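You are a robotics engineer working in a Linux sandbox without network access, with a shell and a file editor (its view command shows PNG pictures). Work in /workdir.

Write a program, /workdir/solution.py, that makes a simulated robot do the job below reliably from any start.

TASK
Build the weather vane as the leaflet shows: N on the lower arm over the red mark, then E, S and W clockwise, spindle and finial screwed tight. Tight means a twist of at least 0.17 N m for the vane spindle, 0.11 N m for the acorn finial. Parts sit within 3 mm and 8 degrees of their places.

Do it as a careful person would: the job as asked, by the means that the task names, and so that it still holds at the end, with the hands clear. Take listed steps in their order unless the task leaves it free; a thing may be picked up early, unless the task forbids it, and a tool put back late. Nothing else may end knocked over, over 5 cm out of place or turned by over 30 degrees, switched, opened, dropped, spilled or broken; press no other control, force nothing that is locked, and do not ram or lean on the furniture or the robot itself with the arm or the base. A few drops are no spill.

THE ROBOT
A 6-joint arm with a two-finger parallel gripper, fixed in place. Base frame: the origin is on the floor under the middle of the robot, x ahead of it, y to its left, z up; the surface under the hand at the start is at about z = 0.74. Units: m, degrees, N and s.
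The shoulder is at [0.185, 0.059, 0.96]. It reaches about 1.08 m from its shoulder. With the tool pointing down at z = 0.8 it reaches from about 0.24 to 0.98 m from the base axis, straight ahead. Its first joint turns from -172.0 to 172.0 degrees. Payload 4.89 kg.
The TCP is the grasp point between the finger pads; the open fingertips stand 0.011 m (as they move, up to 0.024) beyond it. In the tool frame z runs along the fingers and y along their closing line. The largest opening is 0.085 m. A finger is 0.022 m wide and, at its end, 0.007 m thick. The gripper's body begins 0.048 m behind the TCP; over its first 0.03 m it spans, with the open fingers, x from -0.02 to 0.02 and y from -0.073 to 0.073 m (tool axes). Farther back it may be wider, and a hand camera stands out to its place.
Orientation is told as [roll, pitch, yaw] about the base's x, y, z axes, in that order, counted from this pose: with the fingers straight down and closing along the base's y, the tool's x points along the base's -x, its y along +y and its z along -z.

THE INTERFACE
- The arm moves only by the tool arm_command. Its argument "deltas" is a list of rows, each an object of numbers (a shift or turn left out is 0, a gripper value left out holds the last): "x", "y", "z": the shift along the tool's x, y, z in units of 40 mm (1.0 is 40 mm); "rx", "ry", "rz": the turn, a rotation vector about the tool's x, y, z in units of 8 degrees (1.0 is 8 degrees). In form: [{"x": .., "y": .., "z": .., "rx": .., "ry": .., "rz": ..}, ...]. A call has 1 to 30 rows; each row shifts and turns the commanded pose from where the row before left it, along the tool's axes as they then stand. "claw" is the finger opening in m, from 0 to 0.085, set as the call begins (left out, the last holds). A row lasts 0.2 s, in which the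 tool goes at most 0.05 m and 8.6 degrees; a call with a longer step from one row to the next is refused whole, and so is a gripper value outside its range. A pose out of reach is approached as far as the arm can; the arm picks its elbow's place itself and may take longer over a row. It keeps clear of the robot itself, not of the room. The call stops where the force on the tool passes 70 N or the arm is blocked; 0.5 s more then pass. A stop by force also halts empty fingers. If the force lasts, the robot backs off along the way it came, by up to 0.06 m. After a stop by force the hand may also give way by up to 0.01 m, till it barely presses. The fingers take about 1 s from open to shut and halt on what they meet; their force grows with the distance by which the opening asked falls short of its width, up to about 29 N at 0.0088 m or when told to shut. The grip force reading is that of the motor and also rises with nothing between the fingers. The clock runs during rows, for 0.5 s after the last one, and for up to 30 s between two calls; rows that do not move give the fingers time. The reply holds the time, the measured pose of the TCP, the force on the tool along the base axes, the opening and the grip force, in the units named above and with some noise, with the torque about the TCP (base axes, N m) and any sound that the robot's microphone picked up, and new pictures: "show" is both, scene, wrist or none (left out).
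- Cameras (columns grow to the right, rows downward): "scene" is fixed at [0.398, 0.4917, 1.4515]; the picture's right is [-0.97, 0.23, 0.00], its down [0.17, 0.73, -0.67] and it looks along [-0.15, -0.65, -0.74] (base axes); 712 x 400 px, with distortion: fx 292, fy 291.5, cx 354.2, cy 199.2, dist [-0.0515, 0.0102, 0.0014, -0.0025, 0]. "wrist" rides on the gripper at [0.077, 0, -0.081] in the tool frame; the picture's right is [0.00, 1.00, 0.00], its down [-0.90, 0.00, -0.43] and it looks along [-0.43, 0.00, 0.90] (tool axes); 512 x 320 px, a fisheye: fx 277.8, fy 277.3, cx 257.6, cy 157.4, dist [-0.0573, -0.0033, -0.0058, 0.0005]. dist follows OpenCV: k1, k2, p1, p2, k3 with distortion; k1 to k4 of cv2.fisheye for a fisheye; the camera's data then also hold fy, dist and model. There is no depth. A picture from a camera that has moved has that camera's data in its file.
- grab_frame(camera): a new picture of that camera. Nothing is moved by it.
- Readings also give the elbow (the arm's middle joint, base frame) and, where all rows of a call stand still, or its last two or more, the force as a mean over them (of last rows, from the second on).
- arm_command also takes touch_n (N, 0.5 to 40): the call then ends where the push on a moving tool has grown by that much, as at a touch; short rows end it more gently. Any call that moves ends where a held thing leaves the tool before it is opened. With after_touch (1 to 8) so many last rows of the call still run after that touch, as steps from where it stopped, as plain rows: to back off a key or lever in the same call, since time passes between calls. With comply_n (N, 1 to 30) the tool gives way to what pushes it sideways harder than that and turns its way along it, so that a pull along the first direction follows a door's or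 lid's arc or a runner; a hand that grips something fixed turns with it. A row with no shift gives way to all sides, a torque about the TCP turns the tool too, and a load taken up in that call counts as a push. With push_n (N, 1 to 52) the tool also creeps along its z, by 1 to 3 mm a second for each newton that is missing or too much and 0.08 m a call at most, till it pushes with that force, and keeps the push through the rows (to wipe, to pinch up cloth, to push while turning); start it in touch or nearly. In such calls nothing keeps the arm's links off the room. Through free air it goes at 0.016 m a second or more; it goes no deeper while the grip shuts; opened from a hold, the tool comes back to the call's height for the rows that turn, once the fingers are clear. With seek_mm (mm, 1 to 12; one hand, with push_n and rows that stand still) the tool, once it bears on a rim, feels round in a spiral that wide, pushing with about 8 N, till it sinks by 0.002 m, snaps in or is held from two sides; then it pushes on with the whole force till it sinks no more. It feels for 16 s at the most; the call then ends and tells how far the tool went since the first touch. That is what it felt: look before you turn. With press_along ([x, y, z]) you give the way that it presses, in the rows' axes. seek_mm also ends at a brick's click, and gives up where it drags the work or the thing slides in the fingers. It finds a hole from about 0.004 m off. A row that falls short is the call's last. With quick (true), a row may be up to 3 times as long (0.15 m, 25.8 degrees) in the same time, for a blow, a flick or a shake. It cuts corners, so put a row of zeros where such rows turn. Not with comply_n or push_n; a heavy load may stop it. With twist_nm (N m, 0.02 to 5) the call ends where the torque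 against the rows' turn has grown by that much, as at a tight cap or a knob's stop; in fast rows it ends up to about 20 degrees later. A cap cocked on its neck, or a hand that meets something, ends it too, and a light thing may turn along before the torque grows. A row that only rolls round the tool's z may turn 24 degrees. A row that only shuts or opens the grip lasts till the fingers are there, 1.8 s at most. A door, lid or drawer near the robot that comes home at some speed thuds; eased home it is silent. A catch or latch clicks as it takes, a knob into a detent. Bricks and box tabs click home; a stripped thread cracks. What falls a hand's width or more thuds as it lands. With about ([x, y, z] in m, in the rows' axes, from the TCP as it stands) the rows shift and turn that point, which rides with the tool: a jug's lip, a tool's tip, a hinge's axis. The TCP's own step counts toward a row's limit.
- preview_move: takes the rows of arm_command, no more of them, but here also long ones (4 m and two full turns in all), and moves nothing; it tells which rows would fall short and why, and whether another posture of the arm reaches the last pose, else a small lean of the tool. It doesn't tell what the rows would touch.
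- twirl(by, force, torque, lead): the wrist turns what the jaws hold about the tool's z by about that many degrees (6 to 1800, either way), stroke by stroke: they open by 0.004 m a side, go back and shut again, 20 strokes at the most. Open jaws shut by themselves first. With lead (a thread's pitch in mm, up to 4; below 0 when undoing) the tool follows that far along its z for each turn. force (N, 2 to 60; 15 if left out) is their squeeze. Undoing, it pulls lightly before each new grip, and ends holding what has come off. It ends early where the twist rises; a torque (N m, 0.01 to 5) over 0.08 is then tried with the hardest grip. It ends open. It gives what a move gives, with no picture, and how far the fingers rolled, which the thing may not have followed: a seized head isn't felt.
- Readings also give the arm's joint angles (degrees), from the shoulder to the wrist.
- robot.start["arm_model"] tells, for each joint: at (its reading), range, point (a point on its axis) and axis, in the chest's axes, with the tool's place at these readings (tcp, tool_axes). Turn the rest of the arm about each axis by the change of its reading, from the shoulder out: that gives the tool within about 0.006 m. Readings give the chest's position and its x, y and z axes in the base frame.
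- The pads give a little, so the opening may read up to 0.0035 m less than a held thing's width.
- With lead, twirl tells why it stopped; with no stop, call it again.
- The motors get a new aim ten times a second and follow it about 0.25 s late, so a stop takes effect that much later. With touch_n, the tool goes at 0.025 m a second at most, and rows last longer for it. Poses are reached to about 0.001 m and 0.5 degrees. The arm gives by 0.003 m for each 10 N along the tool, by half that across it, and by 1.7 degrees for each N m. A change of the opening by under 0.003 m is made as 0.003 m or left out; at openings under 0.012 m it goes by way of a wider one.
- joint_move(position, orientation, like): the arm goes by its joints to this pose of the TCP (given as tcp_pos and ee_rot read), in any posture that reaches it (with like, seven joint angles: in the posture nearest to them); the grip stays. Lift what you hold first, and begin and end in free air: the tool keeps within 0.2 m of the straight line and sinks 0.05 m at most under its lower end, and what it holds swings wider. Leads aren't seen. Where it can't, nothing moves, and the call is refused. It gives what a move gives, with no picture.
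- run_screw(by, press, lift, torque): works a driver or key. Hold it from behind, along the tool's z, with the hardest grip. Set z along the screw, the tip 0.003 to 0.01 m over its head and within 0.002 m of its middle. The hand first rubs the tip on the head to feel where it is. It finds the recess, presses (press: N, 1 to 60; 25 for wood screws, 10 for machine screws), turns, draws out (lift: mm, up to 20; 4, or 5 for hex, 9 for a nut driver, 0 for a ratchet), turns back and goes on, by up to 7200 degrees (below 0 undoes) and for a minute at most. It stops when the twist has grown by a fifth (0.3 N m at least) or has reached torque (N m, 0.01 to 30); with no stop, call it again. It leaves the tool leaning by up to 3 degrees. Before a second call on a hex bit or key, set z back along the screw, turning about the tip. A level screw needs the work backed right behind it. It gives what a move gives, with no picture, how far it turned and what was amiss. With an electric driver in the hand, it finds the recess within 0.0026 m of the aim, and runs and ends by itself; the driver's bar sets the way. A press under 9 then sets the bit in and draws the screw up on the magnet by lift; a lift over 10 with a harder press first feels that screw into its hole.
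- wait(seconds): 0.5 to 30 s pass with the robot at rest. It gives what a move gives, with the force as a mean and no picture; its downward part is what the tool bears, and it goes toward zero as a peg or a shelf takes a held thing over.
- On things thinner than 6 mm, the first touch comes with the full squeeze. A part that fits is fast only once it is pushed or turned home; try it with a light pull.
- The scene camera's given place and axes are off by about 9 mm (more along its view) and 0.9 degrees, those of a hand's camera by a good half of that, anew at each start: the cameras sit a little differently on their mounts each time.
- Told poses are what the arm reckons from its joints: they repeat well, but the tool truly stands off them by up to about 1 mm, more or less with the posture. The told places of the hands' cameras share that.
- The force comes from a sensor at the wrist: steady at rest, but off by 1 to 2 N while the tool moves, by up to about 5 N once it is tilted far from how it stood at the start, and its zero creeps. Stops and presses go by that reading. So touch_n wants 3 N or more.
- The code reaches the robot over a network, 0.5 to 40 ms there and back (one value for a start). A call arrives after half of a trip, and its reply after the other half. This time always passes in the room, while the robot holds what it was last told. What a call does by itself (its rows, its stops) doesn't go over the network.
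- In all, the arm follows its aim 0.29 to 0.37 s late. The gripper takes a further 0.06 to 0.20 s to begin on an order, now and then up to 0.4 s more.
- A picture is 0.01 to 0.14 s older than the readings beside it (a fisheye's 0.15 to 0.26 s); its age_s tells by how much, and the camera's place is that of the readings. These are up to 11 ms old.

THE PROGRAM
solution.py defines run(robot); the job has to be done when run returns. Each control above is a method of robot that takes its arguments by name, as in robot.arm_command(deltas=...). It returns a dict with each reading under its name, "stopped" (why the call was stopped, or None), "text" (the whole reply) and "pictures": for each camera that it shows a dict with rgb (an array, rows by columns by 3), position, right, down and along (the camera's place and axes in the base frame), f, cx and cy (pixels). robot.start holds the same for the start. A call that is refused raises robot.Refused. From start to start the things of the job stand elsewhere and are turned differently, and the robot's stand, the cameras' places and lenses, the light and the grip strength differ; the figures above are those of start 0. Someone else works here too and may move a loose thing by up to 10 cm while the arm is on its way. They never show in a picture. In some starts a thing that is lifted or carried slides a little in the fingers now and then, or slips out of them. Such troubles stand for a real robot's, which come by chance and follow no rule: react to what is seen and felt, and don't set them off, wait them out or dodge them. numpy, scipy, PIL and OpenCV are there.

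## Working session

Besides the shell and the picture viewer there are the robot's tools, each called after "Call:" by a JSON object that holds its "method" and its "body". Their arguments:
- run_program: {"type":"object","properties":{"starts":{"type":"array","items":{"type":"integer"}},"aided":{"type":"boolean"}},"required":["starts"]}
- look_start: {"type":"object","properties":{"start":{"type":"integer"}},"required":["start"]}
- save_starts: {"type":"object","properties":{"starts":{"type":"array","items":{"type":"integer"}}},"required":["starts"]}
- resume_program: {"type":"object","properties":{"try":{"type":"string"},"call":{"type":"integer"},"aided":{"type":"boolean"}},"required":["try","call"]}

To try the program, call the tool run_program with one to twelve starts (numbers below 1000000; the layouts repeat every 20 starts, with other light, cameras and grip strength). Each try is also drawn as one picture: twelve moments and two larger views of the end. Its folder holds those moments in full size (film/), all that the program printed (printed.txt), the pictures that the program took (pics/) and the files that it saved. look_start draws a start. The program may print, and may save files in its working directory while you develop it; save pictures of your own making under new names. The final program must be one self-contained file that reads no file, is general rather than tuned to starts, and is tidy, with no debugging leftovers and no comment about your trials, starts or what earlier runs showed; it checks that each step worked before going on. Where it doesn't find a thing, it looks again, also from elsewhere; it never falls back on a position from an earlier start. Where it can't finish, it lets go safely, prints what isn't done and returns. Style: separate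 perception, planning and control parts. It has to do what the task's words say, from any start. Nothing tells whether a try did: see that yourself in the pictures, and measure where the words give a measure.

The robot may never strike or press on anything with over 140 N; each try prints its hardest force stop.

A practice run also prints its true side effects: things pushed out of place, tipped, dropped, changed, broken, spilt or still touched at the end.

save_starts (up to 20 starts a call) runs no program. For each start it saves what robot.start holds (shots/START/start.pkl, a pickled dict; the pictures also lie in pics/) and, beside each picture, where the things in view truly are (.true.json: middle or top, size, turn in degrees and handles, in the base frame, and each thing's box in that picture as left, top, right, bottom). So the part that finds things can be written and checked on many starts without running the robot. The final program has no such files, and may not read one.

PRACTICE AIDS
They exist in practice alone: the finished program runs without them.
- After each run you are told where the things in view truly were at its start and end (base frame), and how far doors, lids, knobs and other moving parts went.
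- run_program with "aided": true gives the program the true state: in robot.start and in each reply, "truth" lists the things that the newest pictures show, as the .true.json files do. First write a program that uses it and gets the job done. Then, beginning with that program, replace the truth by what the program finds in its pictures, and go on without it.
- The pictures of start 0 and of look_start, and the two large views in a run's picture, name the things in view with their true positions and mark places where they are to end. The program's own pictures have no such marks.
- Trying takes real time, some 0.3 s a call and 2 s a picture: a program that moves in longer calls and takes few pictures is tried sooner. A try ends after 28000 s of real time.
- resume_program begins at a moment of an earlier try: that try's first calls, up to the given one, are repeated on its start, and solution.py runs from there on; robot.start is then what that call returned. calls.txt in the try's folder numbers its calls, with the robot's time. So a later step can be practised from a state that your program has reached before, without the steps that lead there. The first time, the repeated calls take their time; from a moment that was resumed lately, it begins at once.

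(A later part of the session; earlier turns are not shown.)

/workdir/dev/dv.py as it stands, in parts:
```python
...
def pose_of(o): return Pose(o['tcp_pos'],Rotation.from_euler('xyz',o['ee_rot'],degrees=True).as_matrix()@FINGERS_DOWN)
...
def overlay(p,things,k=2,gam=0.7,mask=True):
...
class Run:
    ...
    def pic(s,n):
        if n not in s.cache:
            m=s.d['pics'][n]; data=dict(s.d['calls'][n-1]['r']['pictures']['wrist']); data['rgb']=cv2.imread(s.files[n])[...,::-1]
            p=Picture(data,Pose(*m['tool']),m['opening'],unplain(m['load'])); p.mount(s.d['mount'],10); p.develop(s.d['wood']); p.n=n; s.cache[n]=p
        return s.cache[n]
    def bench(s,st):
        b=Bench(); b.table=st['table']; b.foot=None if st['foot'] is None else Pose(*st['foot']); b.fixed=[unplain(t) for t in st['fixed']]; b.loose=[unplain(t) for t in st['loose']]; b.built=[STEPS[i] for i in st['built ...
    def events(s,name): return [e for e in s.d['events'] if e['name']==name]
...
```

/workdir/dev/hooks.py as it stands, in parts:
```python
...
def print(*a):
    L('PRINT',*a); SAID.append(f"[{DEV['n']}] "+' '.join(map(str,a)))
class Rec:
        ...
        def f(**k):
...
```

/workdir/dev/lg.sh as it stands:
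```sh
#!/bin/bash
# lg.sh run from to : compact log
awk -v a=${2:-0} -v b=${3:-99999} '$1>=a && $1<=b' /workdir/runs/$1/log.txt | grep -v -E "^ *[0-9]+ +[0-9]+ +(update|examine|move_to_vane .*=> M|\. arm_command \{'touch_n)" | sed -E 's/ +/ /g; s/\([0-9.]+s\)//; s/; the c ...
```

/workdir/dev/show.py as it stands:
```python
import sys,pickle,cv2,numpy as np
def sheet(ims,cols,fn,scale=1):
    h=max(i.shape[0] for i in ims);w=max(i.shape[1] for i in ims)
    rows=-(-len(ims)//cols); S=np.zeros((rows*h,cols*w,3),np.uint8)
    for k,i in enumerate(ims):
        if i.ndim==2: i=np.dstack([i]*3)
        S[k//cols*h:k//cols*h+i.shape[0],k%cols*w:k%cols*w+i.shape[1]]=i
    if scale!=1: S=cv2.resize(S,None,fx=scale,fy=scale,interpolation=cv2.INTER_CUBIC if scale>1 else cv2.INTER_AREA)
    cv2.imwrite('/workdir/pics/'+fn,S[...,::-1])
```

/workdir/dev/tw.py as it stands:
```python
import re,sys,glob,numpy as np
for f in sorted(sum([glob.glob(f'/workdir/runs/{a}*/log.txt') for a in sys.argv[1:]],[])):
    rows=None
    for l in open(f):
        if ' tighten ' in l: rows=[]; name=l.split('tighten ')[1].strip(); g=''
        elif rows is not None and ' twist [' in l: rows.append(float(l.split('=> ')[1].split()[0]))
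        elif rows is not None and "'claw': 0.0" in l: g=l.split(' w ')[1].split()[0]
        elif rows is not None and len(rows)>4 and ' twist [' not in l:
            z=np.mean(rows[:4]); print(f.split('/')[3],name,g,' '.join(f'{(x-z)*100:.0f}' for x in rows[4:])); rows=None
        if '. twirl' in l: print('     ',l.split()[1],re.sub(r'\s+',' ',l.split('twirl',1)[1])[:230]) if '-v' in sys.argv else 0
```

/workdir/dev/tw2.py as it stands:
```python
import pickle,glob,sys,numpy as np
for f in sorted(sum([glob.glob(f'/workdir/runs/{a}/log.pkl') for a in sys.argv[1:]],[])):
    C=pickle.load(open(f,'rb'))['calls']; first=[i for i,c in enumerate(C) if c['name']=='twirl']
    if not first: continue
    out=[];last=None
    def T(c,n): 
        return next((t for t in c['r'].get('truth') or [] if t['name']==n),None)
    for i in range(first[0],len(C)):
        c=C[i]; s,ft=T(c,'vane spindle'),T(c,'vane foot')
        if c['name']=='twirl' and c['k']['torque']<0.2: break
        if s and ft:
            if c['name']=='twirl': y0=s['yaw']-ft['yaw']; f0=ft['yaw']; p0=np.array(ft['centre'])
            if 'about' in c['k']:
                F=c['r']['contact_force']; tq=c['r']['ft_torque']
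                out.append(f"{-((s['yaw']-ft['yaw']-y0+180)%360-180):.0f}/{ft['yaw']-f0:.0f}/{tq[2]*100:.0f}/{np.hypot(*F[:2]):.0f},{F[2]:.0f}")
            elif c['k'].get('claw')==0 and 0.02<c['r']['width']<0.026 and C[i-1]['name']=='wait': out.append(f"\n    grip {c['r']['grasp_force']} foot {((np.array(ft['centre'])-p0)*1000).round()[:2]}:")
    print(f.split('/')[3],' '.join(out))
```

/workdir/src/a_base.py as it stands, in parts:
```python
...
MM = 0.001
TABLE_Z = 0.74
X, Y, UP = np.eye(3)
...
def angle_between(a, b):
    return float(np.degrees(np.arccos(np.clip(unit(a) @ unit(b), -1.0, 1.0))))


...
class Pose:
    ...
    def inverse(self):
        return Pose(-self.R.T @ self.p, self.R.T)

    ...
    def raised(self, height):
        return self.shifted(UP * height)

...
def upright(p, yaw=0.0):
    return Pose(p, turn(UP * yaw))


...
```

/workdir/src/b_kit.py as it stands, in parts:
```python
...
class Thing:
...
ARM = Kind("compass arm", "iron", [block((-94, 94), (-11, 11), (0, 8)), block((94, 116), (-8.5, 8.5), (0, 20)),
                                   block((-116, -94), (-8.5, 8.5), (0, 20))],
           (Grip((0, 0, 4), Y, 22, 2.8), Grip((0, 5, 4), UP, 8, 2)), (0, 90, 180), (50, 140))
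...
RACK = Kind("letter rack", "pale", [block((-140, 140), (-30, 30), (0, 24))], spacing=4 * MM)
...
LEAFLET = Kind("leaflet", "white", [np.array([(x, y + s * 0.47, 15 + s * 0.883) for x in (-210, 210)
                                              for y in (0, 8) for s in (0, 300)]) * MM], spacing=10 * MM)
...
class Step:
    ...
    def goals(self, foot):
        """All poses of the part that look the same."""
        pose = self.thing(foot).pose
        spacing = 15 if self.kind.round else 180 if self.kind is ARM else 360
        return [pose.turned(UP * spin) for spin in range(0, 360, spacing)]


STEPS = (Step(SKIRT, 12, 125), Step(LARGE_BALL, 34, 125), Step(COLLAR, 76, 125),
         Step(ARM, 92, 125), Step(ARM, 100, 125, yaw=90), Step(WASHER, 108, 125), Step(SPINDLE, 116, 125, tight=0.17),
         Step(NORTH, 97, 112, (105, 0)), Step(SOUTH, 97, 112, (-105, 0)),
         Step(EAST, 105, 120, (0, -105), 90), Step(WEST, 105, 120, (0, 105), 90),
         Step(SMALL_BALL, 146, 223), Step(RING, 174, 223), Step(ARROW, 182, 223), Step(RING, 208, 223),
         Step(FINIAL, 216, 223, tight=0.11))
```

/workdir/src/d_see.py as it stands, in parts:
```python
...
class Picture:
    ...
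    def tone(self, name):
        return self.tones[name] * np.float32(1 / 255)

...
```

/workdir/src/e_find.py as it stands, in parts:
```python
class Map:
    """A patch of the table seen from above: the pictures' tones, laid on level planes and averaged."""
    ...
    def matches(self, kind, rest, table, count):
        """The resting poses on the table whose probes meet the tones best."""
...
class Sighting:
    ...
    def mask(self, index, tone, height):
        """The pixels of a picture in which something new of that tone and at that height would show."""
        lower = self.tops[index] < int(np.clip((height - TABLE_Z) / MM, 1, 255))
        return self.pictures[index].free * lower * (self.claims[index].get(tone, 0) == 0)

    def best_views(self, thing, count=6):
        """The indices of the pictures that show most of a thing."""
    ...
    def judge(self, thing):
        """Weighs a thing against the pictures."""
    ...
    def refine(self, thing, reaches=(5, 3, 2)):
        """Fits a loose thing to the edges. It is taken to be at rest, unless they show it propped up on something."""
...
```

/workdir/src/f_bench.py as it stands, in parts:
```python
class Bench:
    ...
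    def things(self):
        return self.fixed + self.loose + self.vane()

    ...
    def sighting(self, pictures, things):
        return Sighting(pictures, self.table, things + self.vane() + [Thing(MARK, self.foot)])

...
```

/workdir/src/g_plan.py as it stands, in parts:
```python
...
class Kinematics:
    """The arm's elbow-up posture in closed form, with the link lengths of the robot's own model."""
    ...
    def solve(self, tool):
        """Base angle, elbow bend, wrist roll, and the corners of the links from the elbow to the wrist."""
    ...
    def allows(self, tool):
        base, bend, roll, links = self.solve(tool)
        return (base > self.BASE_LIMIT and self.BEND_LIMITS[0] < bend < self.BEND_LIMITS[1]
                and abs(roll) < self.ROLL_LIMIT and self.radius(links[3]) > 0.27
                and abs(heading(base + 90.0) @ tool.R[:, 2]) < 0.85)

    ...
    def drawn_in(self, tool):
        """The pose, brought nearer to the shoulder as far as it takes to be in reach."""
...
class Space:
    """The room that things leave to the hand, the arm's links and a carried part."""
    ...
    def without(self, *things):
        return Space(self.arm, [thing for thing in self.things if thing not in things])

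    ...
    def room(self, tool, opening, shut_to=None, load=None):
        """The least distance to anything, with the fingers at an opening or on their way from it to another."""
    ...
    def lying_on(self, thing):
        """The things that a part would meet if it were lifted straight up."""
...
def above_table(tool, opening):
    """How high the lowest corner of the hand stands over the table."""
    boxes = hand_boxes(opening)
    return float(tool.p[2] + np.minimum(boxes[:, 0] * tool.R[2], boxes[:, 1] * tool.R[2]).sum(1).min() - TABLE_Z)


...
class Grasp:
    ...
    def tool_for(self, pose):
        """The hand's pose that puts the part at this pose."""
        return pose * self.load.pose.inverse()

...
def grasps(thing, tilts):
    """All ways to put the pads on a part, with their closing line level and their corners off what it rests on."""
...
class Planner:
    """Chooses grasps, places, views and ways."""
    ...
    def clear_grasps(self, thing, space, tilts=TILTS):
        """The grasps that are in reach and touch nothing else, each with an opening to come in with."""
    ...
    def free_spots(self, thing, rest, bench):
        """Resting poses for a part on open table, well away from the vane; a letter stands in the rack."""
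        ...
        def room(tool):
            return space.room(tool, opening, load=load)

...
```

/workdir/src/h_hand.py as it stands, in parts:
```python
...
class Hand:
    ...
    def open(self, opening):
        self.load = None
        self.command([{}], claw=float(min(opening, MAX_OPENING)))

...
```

View /workdir/pics/m.png

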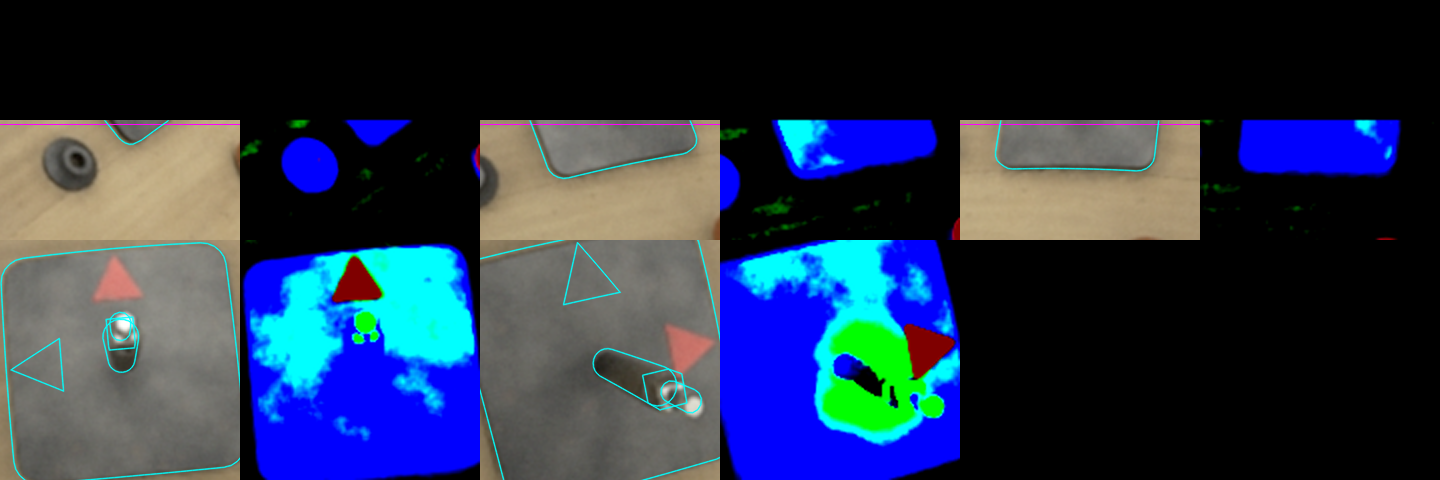

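```bash
cd /workdir; export OMP_NUM_THREADS=1; grep -E "letter|rack" runs/021_start18/log.txt | sed -E 's/ +/ /g; s/\[pic[^]]*\]//' | cut -c1-200 | head -40; dev/lg.sh 021_start15 60 166 150 | grep -E "relocate|find_foot|track_foot|complete|PRINT|set_aside"
```

```text
 70 130 track_foot  => True [foot@[440, -398, 63]y-31l0<err[0.6, -0.2, -0.5] y-31 l0>] (0.1s)
 70 130 found letter N@[526, -111, 32]y-134l0<err[0.6, -0.2, -8.5] y-135 l0>
 70 130 found letter W@[476, -160, 32]y46l0<err[0.7, 0.9, -8.5] y-135 l0>
 70 130 found letter E@[577, -61, 32]y45l0<err[1.6, 1.1, -8.5] y-135 l0>
 70 130 update  => None missing [letter S letter rack] (112.8s)
 70 130 read_letters
 74 170 update  [[0.204, -0.444] [0.5, -0.148]] [iron skirt@[352, -296, 11]y0l0<err[0.8, 0.1, 0.0] y-163 l0>] => None missing [letter S letter rack] (0.8s)
 82 190 track_foot  => True [foot@[439, -398, 63]y-31l0<err[0.3, -0.2, -0.5] y-31 l0>] (0.0s)
 94 213 track_foot  => True [foot@[439, -398, 63]y-31l0<err[0.3, -0.2, -0.5] y-31 l0>] (0.0s)
 98 224 track_foot  => True [foot@[439, -398, 63]y-31l0<err[0.3, -0.3, -0.5] y-31 l0>] (0.0s)
 103 238 update  [[0.093, -0.839] [0.381, -0.551]] [large copper ball@[237, -695, 21]y-0l0<err[1.4, -0.6, -0.0] y117 l0>] => None missing [letter S letter rack] (0.1s)
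 111 258 track_foot  => True [foot@[439, -398, 63]y-31l0<err[0.1, -0.1, -0.5] y-31 l0>] (0.0s)
 120 279 track_foot  => True [foot@[439, -398, 63]y-31l0<err[0.3, -0.1, -0.5] y-31 l0>] (0.0s)
 124 290 update  [[0.037, -0.67] [0.307, -0.4]] [wide brass collar@[172, -535, 8]y-2l0<err[0.7, -1.3, -0.5] y98 l0>] => None missing [letter S letter rack] (0.3s)
 137 315 update  [[-0.129, -0.835] [0.471, -0.235]] => None missing [letter S letter rack] (0.5s)
 141 325 update  [[-0.032, -0.649] [0.238, -0.379]] [wide brass collar@[103, -514, 8]y1l0<err[0.1, -0.7, -0.5] y104 l0>] => None missing [letter S letter rack] (0.3s)
 153 348 track_foot  => True [foot@[439, -398, 63]y-31l0<err[0.3, -0.2, -0.5] y-31 l0>] (0.0s)
 163 374 track_foot  => True [foot@[439, -398, 63]y-31l0<err[0.8, -0.2, -0.5] y-31 l0>] (0.0s)
 167 385 update  [[0.076, -0.786] [0.579, -0.283]] [vane arrow@[327, -534, 28]y132l0<err[1.1, -0.2, -0.0] y132 l0>] => None missing [letter S letter rack] (0.3s)
 182 420 update  [[0.445, -0.588] [0.919, -0.115]] [compass arm@[682, -351, 19]y37l6<err[1.1, 0.6, -1.0] y37 l5>] => None missing [letter S letter rack] (0.8s)
 191 440 track_foot  => True [foot@[439, -398, 63]y-31l0<err[1.1, -0.2, -0.5] y-31 l0>] (0.0s)
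 201 460 track_foot  => True [foot@[439, -399, 63]y-31l0<err[0.8, -0.6, -0.5] y-31 l0>] (0.0s)
 205 469 update  [[0.434, -0.472] [0.908, 0.001]] [compass arm@[671, -235, 10]y-143l0<err[1.2, 0.6, -0.0] y-143 l0>] => None missing [letter S letter rack] (1.4s)
 214 491 track_foot  => True [foot@[439, -398, 63]y-31l0<err[0.9, -0.1, -0.5] y-31 l0>] (0.0s)
 227 528 track_foot  => True [foot@[439, -398, 63]y-31l0<err[2.0, -1.0, -0.5] y-31 l0>] (0.0s)
 231 537 update  [[0.378, -0.679] [0.65, -0.407]] [iron washer@[514, -543, 4]y3l0<err[0.9, 0.1, -0.0] y-87 l0>] => None missing [letter S letter rack] (0.1s)
 241 558 track_foot  => True [foot@[439, -397, 63]y-31l0<err[1.5, -0.1, -0.5] y-31 l0>] (0.0s)
 249 575 track_foot  => True [foot@[439, -397, 63]y-31l0<err[1.7, -0.3, -0.5] y-31 l0>] (0.0s)
 253 586 update  [[0.079, -0.798] [0.429, -0.448]] [spindle@[254, -623, 53]y1l0<err[1.3, -1.1, -0.5] y-124 l0>] => None missing [letter S letter rack] (0.1s)
 261 607 track_foot  => True [foot@[438, -397, 63]y-31l0<err[1.3, -0.2, -0.5] y-31 l0>] (0.0s)
 272 787 track_foot  => True [foot@[439, -398, 63]y-31l0<err[0.6, -0.6, -0.5] y-31 l0>] (0.0s)
 293 814 complete letter N
 297 821 update  [[0.37, -0.267] [0.682, 0.045]] [letter N@[526, -111, 32]y-134l0<err[0.6, -0.2, -8.5] y-135 l0>] => None missing [letter N letter S letter rack] (1.5s)
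 297 821 examine letter N@[526, -111, 32]y-134l0<err[0.6, -0.2, -8.5] y-135 l0> => None (8.3s)
 303 834 found letter N@[526, -111, 32]y-135l0<err[0.9, -0.0, -8.5] y-135 l0>
 303 834 found letter S@[425, -211, 32]y-135l0<err[-0.4, -1.5, -8.5] y-135 l0>
 303 834 update  [[0.226, -0.411] [0.826, 0.189]] => None missing [letter rack] (0.6s)
 307 843 update  [[0.37, -0.267] [0.682, 0.045]] [letter N@[526, -111, 32]y-135l0<err[0.9, -0.0, -8.5] y-135 l0>] => None missing [letter N letter rack] (0.6s)
 307 843 examine letter N@[526, -111, 32]y-135l0<err[0.9, -0.0, -8.5] y-135 l0> => None (8.4s)
 313 854 found letter N@[526, -111, 32]y-135l0<err[0.5, -0.4, -8.5] y-135 l0>
 70 132 track_foot [pic40 pic42 pic44 pic46 pic48 pic50 pic52 pic54 pic56 pic58 pic60 pic62 pic64 pic66 pic68 pic70] => False [foot@[552, -275, 63]y90
 70 132 relocate_foot
 76 147 find_foot [pic72 pic74 pic76] => True [foot@[518, -205, 62]y92l0<err[-0.4, 0.3, -0.5] y91 l0>] 
 76 147 track_foot [pic72 pic74 pic76] => True [foot@[518, -205, 62]y92l0<err[-0.4, 0.3, -0.5] y91 l0>] 
 82 186 complete iron skirt
 94 220 track_foot [pic94] => True [foot@[518, -204, 62]y91l0<err[-0.5, 0.9, -0.5] y91 l0>] 
 103 240 track_foot [pic101 pic103] => True [foot@[518, -204, 62]y91l0<err[-0.4, 0.9, -0.5] y91 l0>] 
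 107 252 track_foot [pic105 pic107] => True [foot@[517, -204, 63]y91l0<err[-0.6, 0.8, -0.5] y91 l0>] 
 107 252 complete large copper ball
 119 282 track_foot [pic119] => True [foot@[518, -204, 63]y91l0<err[-0.4, 1.0, -0.5] y91 l0>] 
 127 302 track_foot [pic125 pic127] => True [foot@[517, -205, 63]y91l0<err[-0.6, 0.4, -0.5] y91 l0>] 
 127 302 complete wide brass collar
 140 333 track_foot [pic140] => True [foot@[517, -204, 62]y91l0<err[-0.6, 0.7, -0.5] y91 l0>] 
 152 356 track_foot [pic150 pic152] => True [foot@[517, -205, 62]y91l0<err[-0.6, 0.5, -0.5] y91 l0>] 
 152 356 complete compass arm
 156 365 set_aside letter S@[567, -76, 41]y-140l0<err[-0.8, 0.7, 0.6] y-141 l0>
 160 373 set_aside letter N@[676, 12, 40]y-141l0<err[-0.7, 1.5, 0.3] y-141 l0> 1
 164 382 set_aside letter S@[567, -76, 41]y-140l0<err[-0.8, 0.8, 0.9] y-141 l0> 2
 164 382 PRINT The compass arm: the letter S cannot be reached.
```

```bash
cd /workdir; export OMP_NUM_THREADS=1; cat > /tmp/l6.py <<'E'
exec(open('/workdir/dev/dv.py').read())
r=Run('021_start18'); e=r.events('update')[0]; P=[r.pic(n) for n in e['args'][0]]
b=r.bench(e['state'])
rack=Thing(RACK,upright((0.500,-0.136,TABLE_Z),-135))
S=b.sighting(P,[t for t in b.fixed if t.kind is LEAFLET])
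print(S.judge(rack)); f=S.refine(rack); print(f.pose.p,f.pose.yaw,S.judge(f))
masks=[S.mask(i,'pale',TABLE_Z+0.03) for i in range(len(P))]
m=Map(P,masks,b.table,2*MM); print([(round(s,2),p.p,p.yaw) for s,p in m.matches(RACK,0,b.table,7)])
ims=[]
for i in S.best_views(rack,4):
    p=P[i]; ims+=[overlay(p,[f],k=1),np.uint8(np.dstack([p.tone('brass'),p.tone('pale'),p.tone('iron')])*255)]
sheet(ims,4,'m.png',0.75)
E
python /tmp/l6.py
```

```text
Verdict(in_view=np.float64(0.990805196739009), contrast=np.float64(0.4250398235887702), support=np.float64(0.6356374779043747), merit=np.float64(-0.000684784837259052))
[ 0.5  -0.14  0.74] -135.26506845147014 Verdict(in_view=np.float64(0.9909752330622802), contrast=np.float64(0.42479035531152814), support=np.float64(0.641122579794258), merit=np.float64(-0.000654763496085588))
[(np.float32(0.39), array([ 0.5 , -0.13,  0.74]), -135.0), (np.float32(0.35), array([ 0.61, -0.67,  0.74]), 147.5), (np.float32(0.35), array([ 0.63, -0.68,  0.74]), 137.5), (np.float32(0.32), array([ 0.58, -0.65,  0.74]), 152.5), (np.float32(0.31), array([ 0.64, -0.69,  0.74]), -30.00000000000003), (np.float32(0.3), array([ 0.46, -0.17,  0.74]), -135.0), (np.float32(0.3), array([ 0.54, -0.09,  0.74]), 45.0)]
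```

View /workdir/pics/m.png

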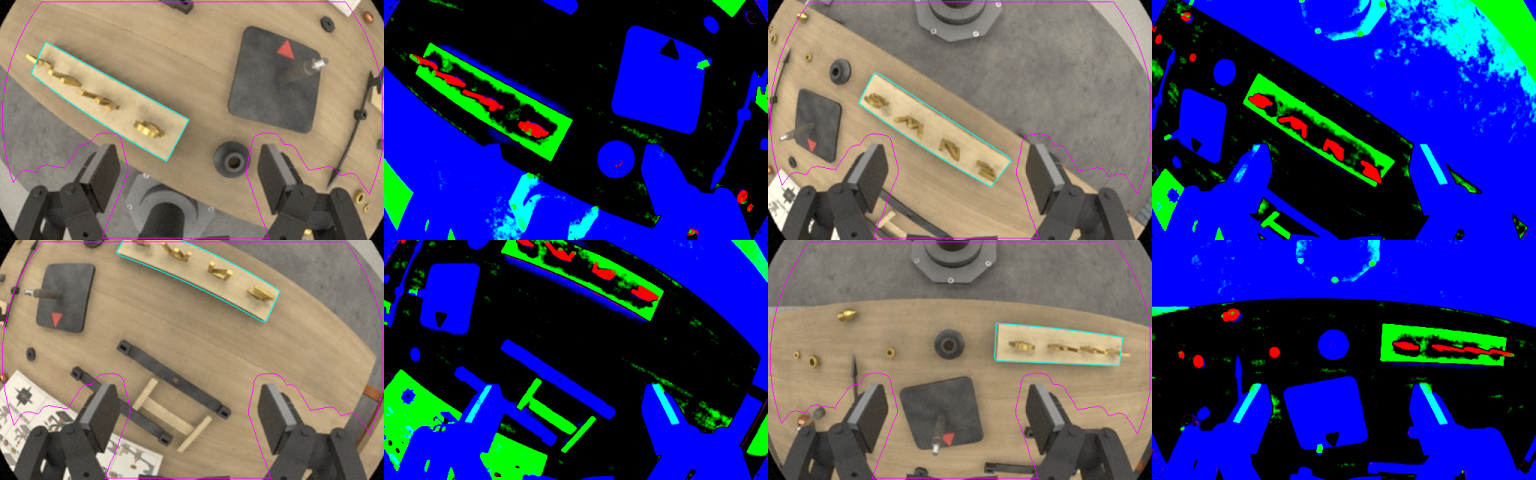

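```bash
cd /workdir; export OMP_NUM_THREADS=1; dev/lg.sh 021_start13 160 188 170 | grep -v track_foot; cat > /tmp/l3.py <<'E'
exec(open('/workdir/dev/dv.py').read())
r=Run('021_start13')
e=r.events('set_aside')[-1]; print(e['n'])
b=r.bench(e['state'])
pl=Planner(Kinematics(r.d['start'])); sp=Space(pl.arm,b.things()); a=pl.arm
print(a.upper_arm,a.forearm,a.offset,a.wrist,a.hand)
t=[t for t in b.loose if t.kind is ARM][0]
own=Space(pl.arm,[t]); 
for g in grasps(t,Planner.TILTS+(55,-55)):
    op=g.width+0.008
    bl=[(o.kind.name[-8:],round(Space(pl.arm,[o]).room(g.tool,op,g.width)*1000,1)) for o in sp.things if o is not t]
    s=a.solve(g.tool)
    if s[1]>0: print(round(g.cost,1),pl.arm.allows(g.tool),np.round(s[:3]),pl.arm.allows(a.drawn_in(g.hover)),round(own.room(g.tool,op)*1000,1),[x for x in bl if x[1]<3],(t.pose.inverse()*g.tool).p*1000)
E
python /tmp/l3.py
```

```text
 165 372 seen_on_vane compass arm [pic163 pic165] => compass arm@[520, -351, 101]y-24l0<err[0.4, 0.2, -0.6] y156 l0> V(v1.00 c0.78 s0.88) 
 165 372 complete compass arm
 165 372 clear_the_way compass arm
 169 381 found compass arm@[967, -106, 17]y29l4<err[-0.1, 1.6, 0.3] y-151 l4>
 169 381 pick compass arm@[967, -106, 17]y29l4<err[-0.1, 1.6, 0.3] y-151 l4> G(P[966.6, -106.7, 772.6]y-150.7l180 w22/40 c0.1)
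 171 384 last_look compass arm@[967, -106, 17]y29l4<err[-0.1, 1.6, 0.3] y-151 l4> pic171 => P[0.1, -1.1, 0.0]y0.1l0 
 173 388 feel P[966.8, -106.4, 772.6]y-150.6l180 5 => True P[967.1, -106.5, 773.0]y-150.6l180[0.0, -0.2, 0.5] 
 174 390 . {'claw': 0.0} [0.9672, -0.1065, 0.7731] w 0.0 F [0.0, -0.8, 0.6] 
 174 390 PRINT The compass arm: the fingers shut to 0 mm, not to 22 mm.
 174 390 recover compass arm
 176 393 look_around [0.967, -0.106, 0.773]
 182 405 found compass arm@[1019, -172, 16]y-143l5<err[0.7, 0.1, -1.1] y-143 l3>
 182 405 complete compass arm
 182 405 clear_the_way compass arm
 186 414 found compass arm@[1018, -172, 16]y37l4<err[0.2, 0.4, -0.9] y-143 l3>
 186 414 move_to_vane compass arm@[1018, -172, 16]y37l4<err[0.2, 0.4, -0.9] y-143 l3> compass arm => None 
 186 414 set_aside compass arm@[1018, -172, 16]y37l4<err[0.2, 0.4, -0.9] y-143 l3>
 186 414 PRINT The compass arm: the compass arm cannot be reached.
 186 414 recover compass arm
 188 417 look_around [0.991, -0.181, 0.887]
258
0.42499589388684034 0.3920904152708972 0.13403317999999997 0.10004423999999999 0.24201058000000003
2.0 True [-23.  19. -58.] True 3.8 [] [-8.52  0.83 23.49]
3.2 True [-25.  36. -58.] True 3.8 [] [-12.39   0.74  21.3 ]
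4.5 True [-28.  45. -56.] True 0.0 [] [-16.28   0.63  18.34]
6.2 True [-30.  47. -53.] True 0.0 [] [-16.61   0.61  17.64]
2.0 True [-23.  19. 122.] True 3.8 [] [-8.52  0.83 23.49]
3.2 True [-25.  36. 122.] True 3.8 [] [-12.39   0.74  21.3 ]
4.5 True [-28.  45. 124.] True 3.8 [] [-16.28   0.63  18.34]
6.2 True [-30.  47. 127.] True 3.8 [] [-16.61   0.61  17.64]
```

```bash
cd /workdir; export OMP_NUM_THREADS=1; cat >> /tmp/l3.py <<'E'
print('----',[o.kind.name for o in sp.without(t).lying_on(t)])
G=list(pl.clear_grasps(t,sp.without(t))); print(len(G))
S=pl.free_spots(t,0,b); print(len(S))
for g in G[:3]:
    for goal in STEPS[4].goals(b.foot)+S[:2]:
        tool=g.tool_for(goal); print(round(g.cost,1),angle_between(tool.R[:,2],-UP),a.allows(tool),a.allows(tool.raised(.1)),above_table(tool,g.width),sp.without(t).room(tool,g.opening,g.width))
print([(x.kind.name,x.middle,round(x.pose.yaw)) for x in b.fixed])
E
python /tmp/l3.py | sed -n '/----/,$p'
```

```text
---- []
5
32
2.2 23.60277442287984 True True 0.09682656447436722 0.0
2.2 23.60277442287984 True True 0.09682656447436722 0.0
2.2 23.602774422879822 False False -0.002970088814172156 0.05234855409782789
2.2 23.602774422879822 True True -0.002970088814172156 0.032868518250507926
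3.4 35.60277442277762 True True 0.09511626432280484 0.0
3.4 35.60277442277762 True True 0.09511626432280484 0.0
3.4 35.60277442277761 False False -0.004680388965734528 0.05770147504217124
3.4 35.60277442277761 True True -0.004680388965734528 0.031112024422249415
2.4 23.60277442287984 True True 0.0968265644743671 0.0
2.4 23.60277442287984 True True 0.0968265644743671 0.0
2.4 23.602774422879822 True False -0.002970088814172267 0.05234855409782785
2.4 23.602774422879822 False False -0.002970088814172267 0.03286851825050788
[('leaflet', array([ 0.81, -0.55,  0.87]), -135), ('letter rack', array([ 0.72, -0.15,  0.75]), -145), ('peg block', array([ 0.43, -0.61,  0.76]), -120), ('cradle', array([ 0.86, -0.2 ,  0.75]), 30)]
```

```bash
cd /workdir; export OMP_NUM_THREADS=1; dev/lg.sh 021_start16 70 90 200 | grep -v -E "track_foot|found letter" | tail -12;  dev/lg.sh 021_start16 505 552 200 | grep -v track_foot; dev/lg.sh 021_start12 255 290 250 | grep -v -E "track_foot|twist"; python dev/tw.py 021; python dev/tw2.py '021_start12' '021_start16' | cut -c1-260
```

```text
 73 162 complete iron skirt
 77 176 found iron skirt@[626, -380, 11]y-0l0<err[0.8, -1.0, 0.0] y-19 l0>
 77 176 pick iron skirt@[626, -380, 11]y-0l0<err[0.8, -1.0, 0.0] y-19 l0> G(P[625.8, -380.0, 761.4]y135.0l180 w52/70 c0.0)
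 79 184 last_look iron skirt@[626, -380, 11]y-0l0<err[0.8, -1.0, 0.0] y-19 l0> pic79 => P[0.4, -0.3, 0.0]y-0.0l0 
 81 188 feel P[626.2, -380.3, 761.4]y135.0l180 5 => False P[626.4, -380.2, 764.0]y134.7l179[0.5, 1.6, 1.2] 
 81 188 PRINT The iron skirt: the fingers met something on their way down.
 81 188 recover iron skirt
 83 192 look_around [0.626, -0.38, 0.764]
 89 203 found iron skirt@[624, -436, 11]y1l0<err[1.2, -0.9, 0.0] y-23 l0>
 89 203 complete iron skirt
 510 1244 seen_on_vane small copper ball [pic508 pic510] => small copper ball@[413, -350, 160]y-134l0<err[1.2, 0.5, -0.0] y-169 l0> V(v1.00 c0.76 s0.82) 
 510 1244 complete small brass ring
 514 1255 found small brass ring@[549, -470, 4]y0l0<err[0.6, -0.5, 0.0] y132 l0>
 514 1255 pick small brass ring@[549, -470, 4]y0l0<err[0.6, -0.5, 0.0] y132 l0> G(P[548.6, -469.5, 765.4]y-29.6l180 w20/38 c0.8)
 517 1269 last_look small brass ring@[549, -470, 4]y0l0<err[0.6, -0.5, 0.0] y132 l0> pic517 => P[-0.7, 0.1, 0.0]y0.0l0 
 518 1270 PRINT The small brass ring: the fingers met something on their way down.
 518 1270 recover small brass ring
 520 1273 look_around [0.549, -0.47, 0.824]
 526 1286 complete small brass ring
 530 1296 found small brass ring@[549, -469, 4]y-0l0<err[0.9, -0.4, 0.0] y132 l0>
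 530 1296 pick small brass ring@[549, -469, 4]y-0l0<err[0.9, -0.4, 0.0] y132 l0> G(P[548.9, -469.4, 765.4]y-15.4l180 w20/38 c1.0)
 533 1311 last_look small brass ring@[549, -469, 4]y-0l0<err[0.9, -0.4, 0.0] y132 l0> pic533 => P[-0.7, -0.3, 0.0]y-0.0l0 
 534 1312 PRINT The small brass ring: the fingers met something on their way down.
 534 1312 recover small brass ring
 536 1315 look_around [0.549, -0.47, 0.824]
 542 1327 complete small brass ring
 546 1337 found small brass ring@[549, -469, 4]y1l0<err[0.9, -0.2, 0.0] y132 l0>
 546 1337 pick small brass ring@[549, -469, 4]y1l0<err[0.9, -0.2, 0.0] y132 l0> G(P[548.5, -467.7, 766.8]y105.7l170 w20/38 c2.4)
 548 1346 last_look small brass ring@[549, -469, 4]y1l0<err[0.9, -0.2, 0.0] y132 l0> pic548 => P[-0.1, -0.9, 0.0]y0.0l0 
 550 1350 feel P[548.4, -468.6, 766.8]y105.7l170 5 => True P[548.3, -468.8, 766.3]y105.3l169[1.0, 0.0, 1.7] 
 256 571 seen_on_vane iron washer [pic254 pic256] => iron washer@[677, -459, 114]y45l0<err[-0.5, -0.5, 1.9] y-165 l0> V(v1.00 c0.22 s0.22) 
 256 571 complete spindle
 260 582 found spindle@[392, -749, 53]y-1l0<err[-0.9, -1.7, -0.5] y-132 l0>
 260 582 pick spindle@[392, -749, 53]y-1l0<err[-0.9, -1.7, -0.5] y-132 l0> G(P[392.1, -748.7, 804.2]y104.0l180 w8/26 c0.0)
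 262 588 last_look spindle@[392, -749, 53]y-1l0<err[-0.9, -1.7, -0.5] y-132 l0> pic262 => P[0.2, 0.6, -0.0]y0.0l0 
 264 593 feel P[392.3, -748.1, 804.2]y104.0l180 5 => True P[392.0, -748.5, 804.1]y103.7l180[-0.1, 0.2, 0.1] 
 265 594 . {'claw': 0.0} [0.3921, -0.7485, 0.8041] w 0.008 F [0.1, 0.2, -0.1] 
 266 596 insert spindle M(G(P[392.1, -748.7, 804.2]y104.0l180 w8/26 c0.0) -> P[677.2, -458.0, 856.1]y30.2l0 s0)
 270 606 feel P[677.6, -458.3, 924.3]y135.3l180 4 => False P[677.5, -458.2, 927.5]y135.3l180[0.0, 0.5, 0.5] 
 270 606 screw spindle
 271 671 . twirl {'by': 900, 'force': 30, 'torque': 0.272, 'lead': 1.25} [0.677, -0.4576, 0.9236] w 0.0144 F [0.0, 0.2, -0.3] fingers rolled: 900.0 | strokes: 7
 272 736 . twirl {'by': 900, 'force': 30, 'torque': 0.272, 'lead': 1.25} [0.6769, -0.4576, 0.9203] w 0.0141 F [0.1, 0.2, -0.4] fingers rolled: 900.0 | strokes: 7
 273 801 . twirl {'by': 900, 'force': 30, 'torque': 0.272, 'lead': 1.25} [0.6771, -0.4576, 0.9187] w 0.0144 F [-0.2, 0.3, -0.2] fingers rolled: 900.0 | strokes: 7
 274 866 . twirl {'by': 900, 'force': 30, 'torque': 0.272, 'lead': 1.25} [0.6767, -0.4575, 0.918] w 0.0144 F [0.1, 0.2, 0.1] fingers rolled: 900.0 | strokes: 7
 275 931 . twirl {'by': 900, 'force': 30, 'torque': 0.272, 'lead': 1.25} [0.6769, -0.4567, 0.9172] w 0.0141 F [0.0, 0.0, -0.3] fingers rolled: 900.0 | strokes: 7
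 275 931 PRINT The spindle: its thread did not take.
 275 931 recover spindle
 277 934 look_around [0.677, -0.457, 0.917]
 283 945 complete spindle
 287 958 seen_on_vane spindle [pic285 pic287] => spindle@[677, -458, 168]y44l0<err[-0.0, -1.2, -1.2] y-93 l0> V(v1.00 c0.49 s0.25) 
 287 958 tighten spindle
 289 965 feel P[667.5, -455.7, 890.1]y164.8l145 5 => True P[668.2, -456.5, 888.6]y164.9l145[-0.9, -0.5, 0.3] 
021_start12 spindle 0.0236 8 13 14 19 18 18 21 21 20 15 11 10
021_start12 spindle 0.0239 13 14 12 18 19 22 27 15 24 21 20 10
021_start16 spindle 0.024 10 12 13 14 3 12 19 14 16 21 20 20
021_start16 spindle 0.024 12 2 17 19 4 -2 -7 3 9 8 5 5
021_start16 spindle 0.0237 8 19 14 17 27 7 12 4 11 8 15 16
021_start17 spindle 0.0235 14 15 24 26 30 28 22 26 22 17 8 39
021_start18 spindle 0.0239 12 13 15 16 18 12 16 25 32 19 12 14
021_start19 spindle 0.0235 21 16 37 8 36 44
021_start12 
    grip 20.5 foot [0. 0.]: 3/0/20/4,0 7/0/25/4,-0 9/0/25/4,0 12/0/29/1,0 14/0/29/3,0 15/0/28/3,0 16/0/30/3,0 17/0/31/2,0 17/0/30/3,1 17/0/25/1,0 17/0/19/3,1 17/0/17/4,1 
    grip 20.3 foot [0. 0.]: 18/0/25/4,1 18/0/24/4,0 18/0/22/5,0 18/0/27/8,3 18/0/27/3,2 18/0/30/3,2 19/0/36/3,3 19/0/24/1,3 19/0/32/3,3 19/0/30/2,3 20/0/28/3,2 20/0/18/3,1
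021_start16 
    grip 23.1 foot [0. 0.]: 3/0/6/3,0 5/0/6/5,1 5/0/8/4,1 8/0/9/4,3 11/0/-1/3,2 12/0/7/4,2 16/0/12/5,3 18/0/7/5,2 20/0/11/4,2 21/0/13/7,2 22/0/12/7,2 22/0/14/4,2 
    grip 23.1 foot [0. 0.]: 22/0/13/4,1 22/0/5/4,1 22/0/18/5,0 23/0/19/5,0 23/0/6/3,0 23/0/-1/3,1 23/0/-5/3,1 23/0/4/4,0 23/0/9/5,2 24/0/8/4,2 24/0/5/5,3 24/0/6/4,-0 
    grip 22.6 foot [0. 0.]: 25/0/6/2,1 25/0/15/4,4 25/0/9/7,3 25/0/13/6,2 25/0/22/5,1 26/0/3/4,1 26/0/7/5,1 26/0/-1/4,2 26/0/6/4,3 26/0/4/4,4 26/0/12/4,3 26/0/12/4,3
```

```bash
cd /workdir; export OMP_NUM_THREADS=1; grep -E "^ *(51[5-8]|53[1-4]) " runs/021_start16/log.txt | cut -c1-330; sed -n '514,520p' runs/021_start16/calls.txt | cut -c1-250; cat > /tmp/l6.py <<'E'
exec(open('/workdir/dev/dv.py').read())
r=Run('021_start16'); C=r.d['calls']
for n in list(range(514,521))+list(range(531,536)): c=C[n-1]; print(n,c['k'],c['r']['clock'],c['r']['tcp_pos'],c['r']['ee_rot'],c['r']['contact_force'],c['r']['ft_torque'],c['r']['joint angles'])
e=[e for e in r.events('last_look') if e['n']==517][0]; b=r.bench(e['state'])
sp=Space(Kinematics(r.d['start']),b.things()); tool=pose_of(C[516]['r'])
print([(o.kind.name,round(Space(sp.arm,[o]).room(tool,0.038)*1000)) for o in b.things() if Space(sp.arm,[o]).room(tool,0.038)<0.05])
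sheet([overlay(r.pic(n),b.things(),k=1,mask=False) for n in (512,514,517,522)],2,'m.png')
E
python /tmp/l6.py
```

```text
 517   1269     last_look small brass ring@[549, -470, 4]y0l0<err[0.6, -0.5, 0.0] y132 l0> pic517 => P[-0.7, 0.1, 0.0]y0.0l0  (0.0s)
 518   1270     . arm_command {'touch_n': 6} [0.5488, -0.4697, 0.824] w 0.0381 F [1.2, 0.3, 1.6] stopped in row 2: the force on the tool changed by as much as was asked; the commanded pose now lies on the row's line, as far along as the tool got
 518   1270 PRINT The small brass ring: the fingers met something on their way down.
 518   1270 recover small brass ring
 533   1311     last_look small brass ring@[549, -469, 4]y-0l0<err[0.9, -0.4, 0.0] y132 l0> pic533 => P[-0.7, -0.3, 0.0]y-0.0l0  (0.0s)
 534   1312     . arm_command {'touch_n': 6} [0.5487, -0.4698, 0.8242] w 0.0384 F [1.1, 0.5, 1.8] stopped in row 2: the force on the tool changed by as much as was asked; the commanded pose now lies on the row's line, as far along as the tool got
 534   1312 PRINT The small brass ring: the fingers met something on their way down.
 534   1312 recover small brass ring
514 1255.0 s arm_command
515 1263.8 s arm_command
516 1268.2 s arm_command
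517 1269.1 s arm_command
518 1270.3 s arm_command
519 1271.4 s arm_command
520 1273.4 s arm_command
514 {'deltas': 1, 'show': 'wrist'} 1255.0 [0.5905, -0.4664, 0.8692] [-0.2, 10.2, 5.7] [0.4, -0.3, 0.7] [0.08, 0.0, 0.01] [-49.3, 39.6, 0.0, 76.2, 110.0, 98.5, -54.6]
515 {'deltas': 19, 'claw': 0.038000000000000006} 1263.8 [0.568, -0.4681, 0.9257] [-4.5, -2.0, -105.8] [1.1, -0.2, 0.1] [0.08, 0.13, 0.0] [-52.3, 32.5, 0.0, 79.6, 109.6, 94.2, 53.6]
516 {'deltas': 19, 'claw': 0.038000000000000006} 1268.2 [0.5485, -0.4692, 0.8251] [-0.1, -0.2, 150.4] [0.6, 0.2, 1.1] [-0.01, 0.06, -0.01] [-55.3, 36.2, 0.0, 90.6, 126.7, 90.0, 154.3]
517 {'deltas': 1, 'show': 'wrist'} 1269.1 [0.5484, -0.4691, 0.8253] [-0.1, -0.2, 150.5] [0.3, 0.4, 0.8] [-0.04, 0.01, 0.0] [-55.3, 36.2, 0.0, 90.7, 126.7, 90.0, 154.3]
518 {'deltas': 5, 'touch_n': 6} 1270.3 [0.5488, -0.4697, 0.824] [-0.1, -0.3, 150.5] [1.2, 0.3, 1.6] [0.02, 0.14, -0.01] [-55.2, 36.4, 0.0, 90.5, 126.6, 90.1, 154.3]
519 {'deltas': 1, 'claw': 0.048100000000000004} 1271.4 [0.5488, -0.4697, 0.8241] [-0.1, -0.3, 150.5] [1.2, 0.0, 1.1] [0.06, 0.16, -0.01] [-55.2, 36.4, 0.0, 90.5, 126.5, 90.1, 154.3]
520 {'deltas': 7} 1273.4 [0.5485, -0.4693, 0.8738] [-0.1, -0.3, 150.5] [0.7, 0.2, 0.8] [0.02, 0.06, 0.0] [-55.2, 32.7, 0.0, 88.3, 120.6, 90.1, 154.3]
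531 {'deltas': 18, 'claw': 0.038000000000000006} 1305.4 [0.5679, -0.4677, 0.9256] [-4.4, -1.1, -99.0] [1.3, -0.5, 0.5] [0.12, 0.17, -0.01] [-52.4, 32.4, 0.0, 79.7, 109.7, 93.9, 46.7]
532 {'deltas': 18, 'claw': 0.038000000000000006} 1309.7 [0.5489, -0.4695, 0.8253] [0.0, -0.2, 164.7] [0.7, -0.4, 1.2] [0.09, 0.07, -0.01] [-55.2, 36.3, 0.0, 90.6, 126.8, 90.1, 140.1]
533 {'deltas': 1, 'show': 'wrist'} 1310.6 [0.5489, -0.4694, 0.8254] [0.0, -0.1, 164.7] [0.6, 0.1, 1.2] [0.02, 0.06, -0.01] [-55.2, 36.2, 0.0, 90.6, 126.8, 90.1, 140.1]
534 {'deltas': 5, 'touch_n': 6} 1311.8 [0.5487, -0.4698, 0.8242] [0.0, -0.3, 164.7] [1.1, 0.5, 1.8] [-0.03, 0.16, 0.0] [-55.2, 36.4, 0.0, 90.5, 126.7, 90.2, 140.1]
535 {'deltas': 1, 'claw': 0.0484} 1312.9 [0.5487, -0.4698, 0.8243] [0.0, -0.3, 164.7] [0.8, 0.3, 1.7] [-0.01, 0.11, 0.0] [-55.2, 36.4, 0.0, 90.5, 126.7, 90.2, 140.1]
[('compass arm', 44), ('letter W', 13)]
```

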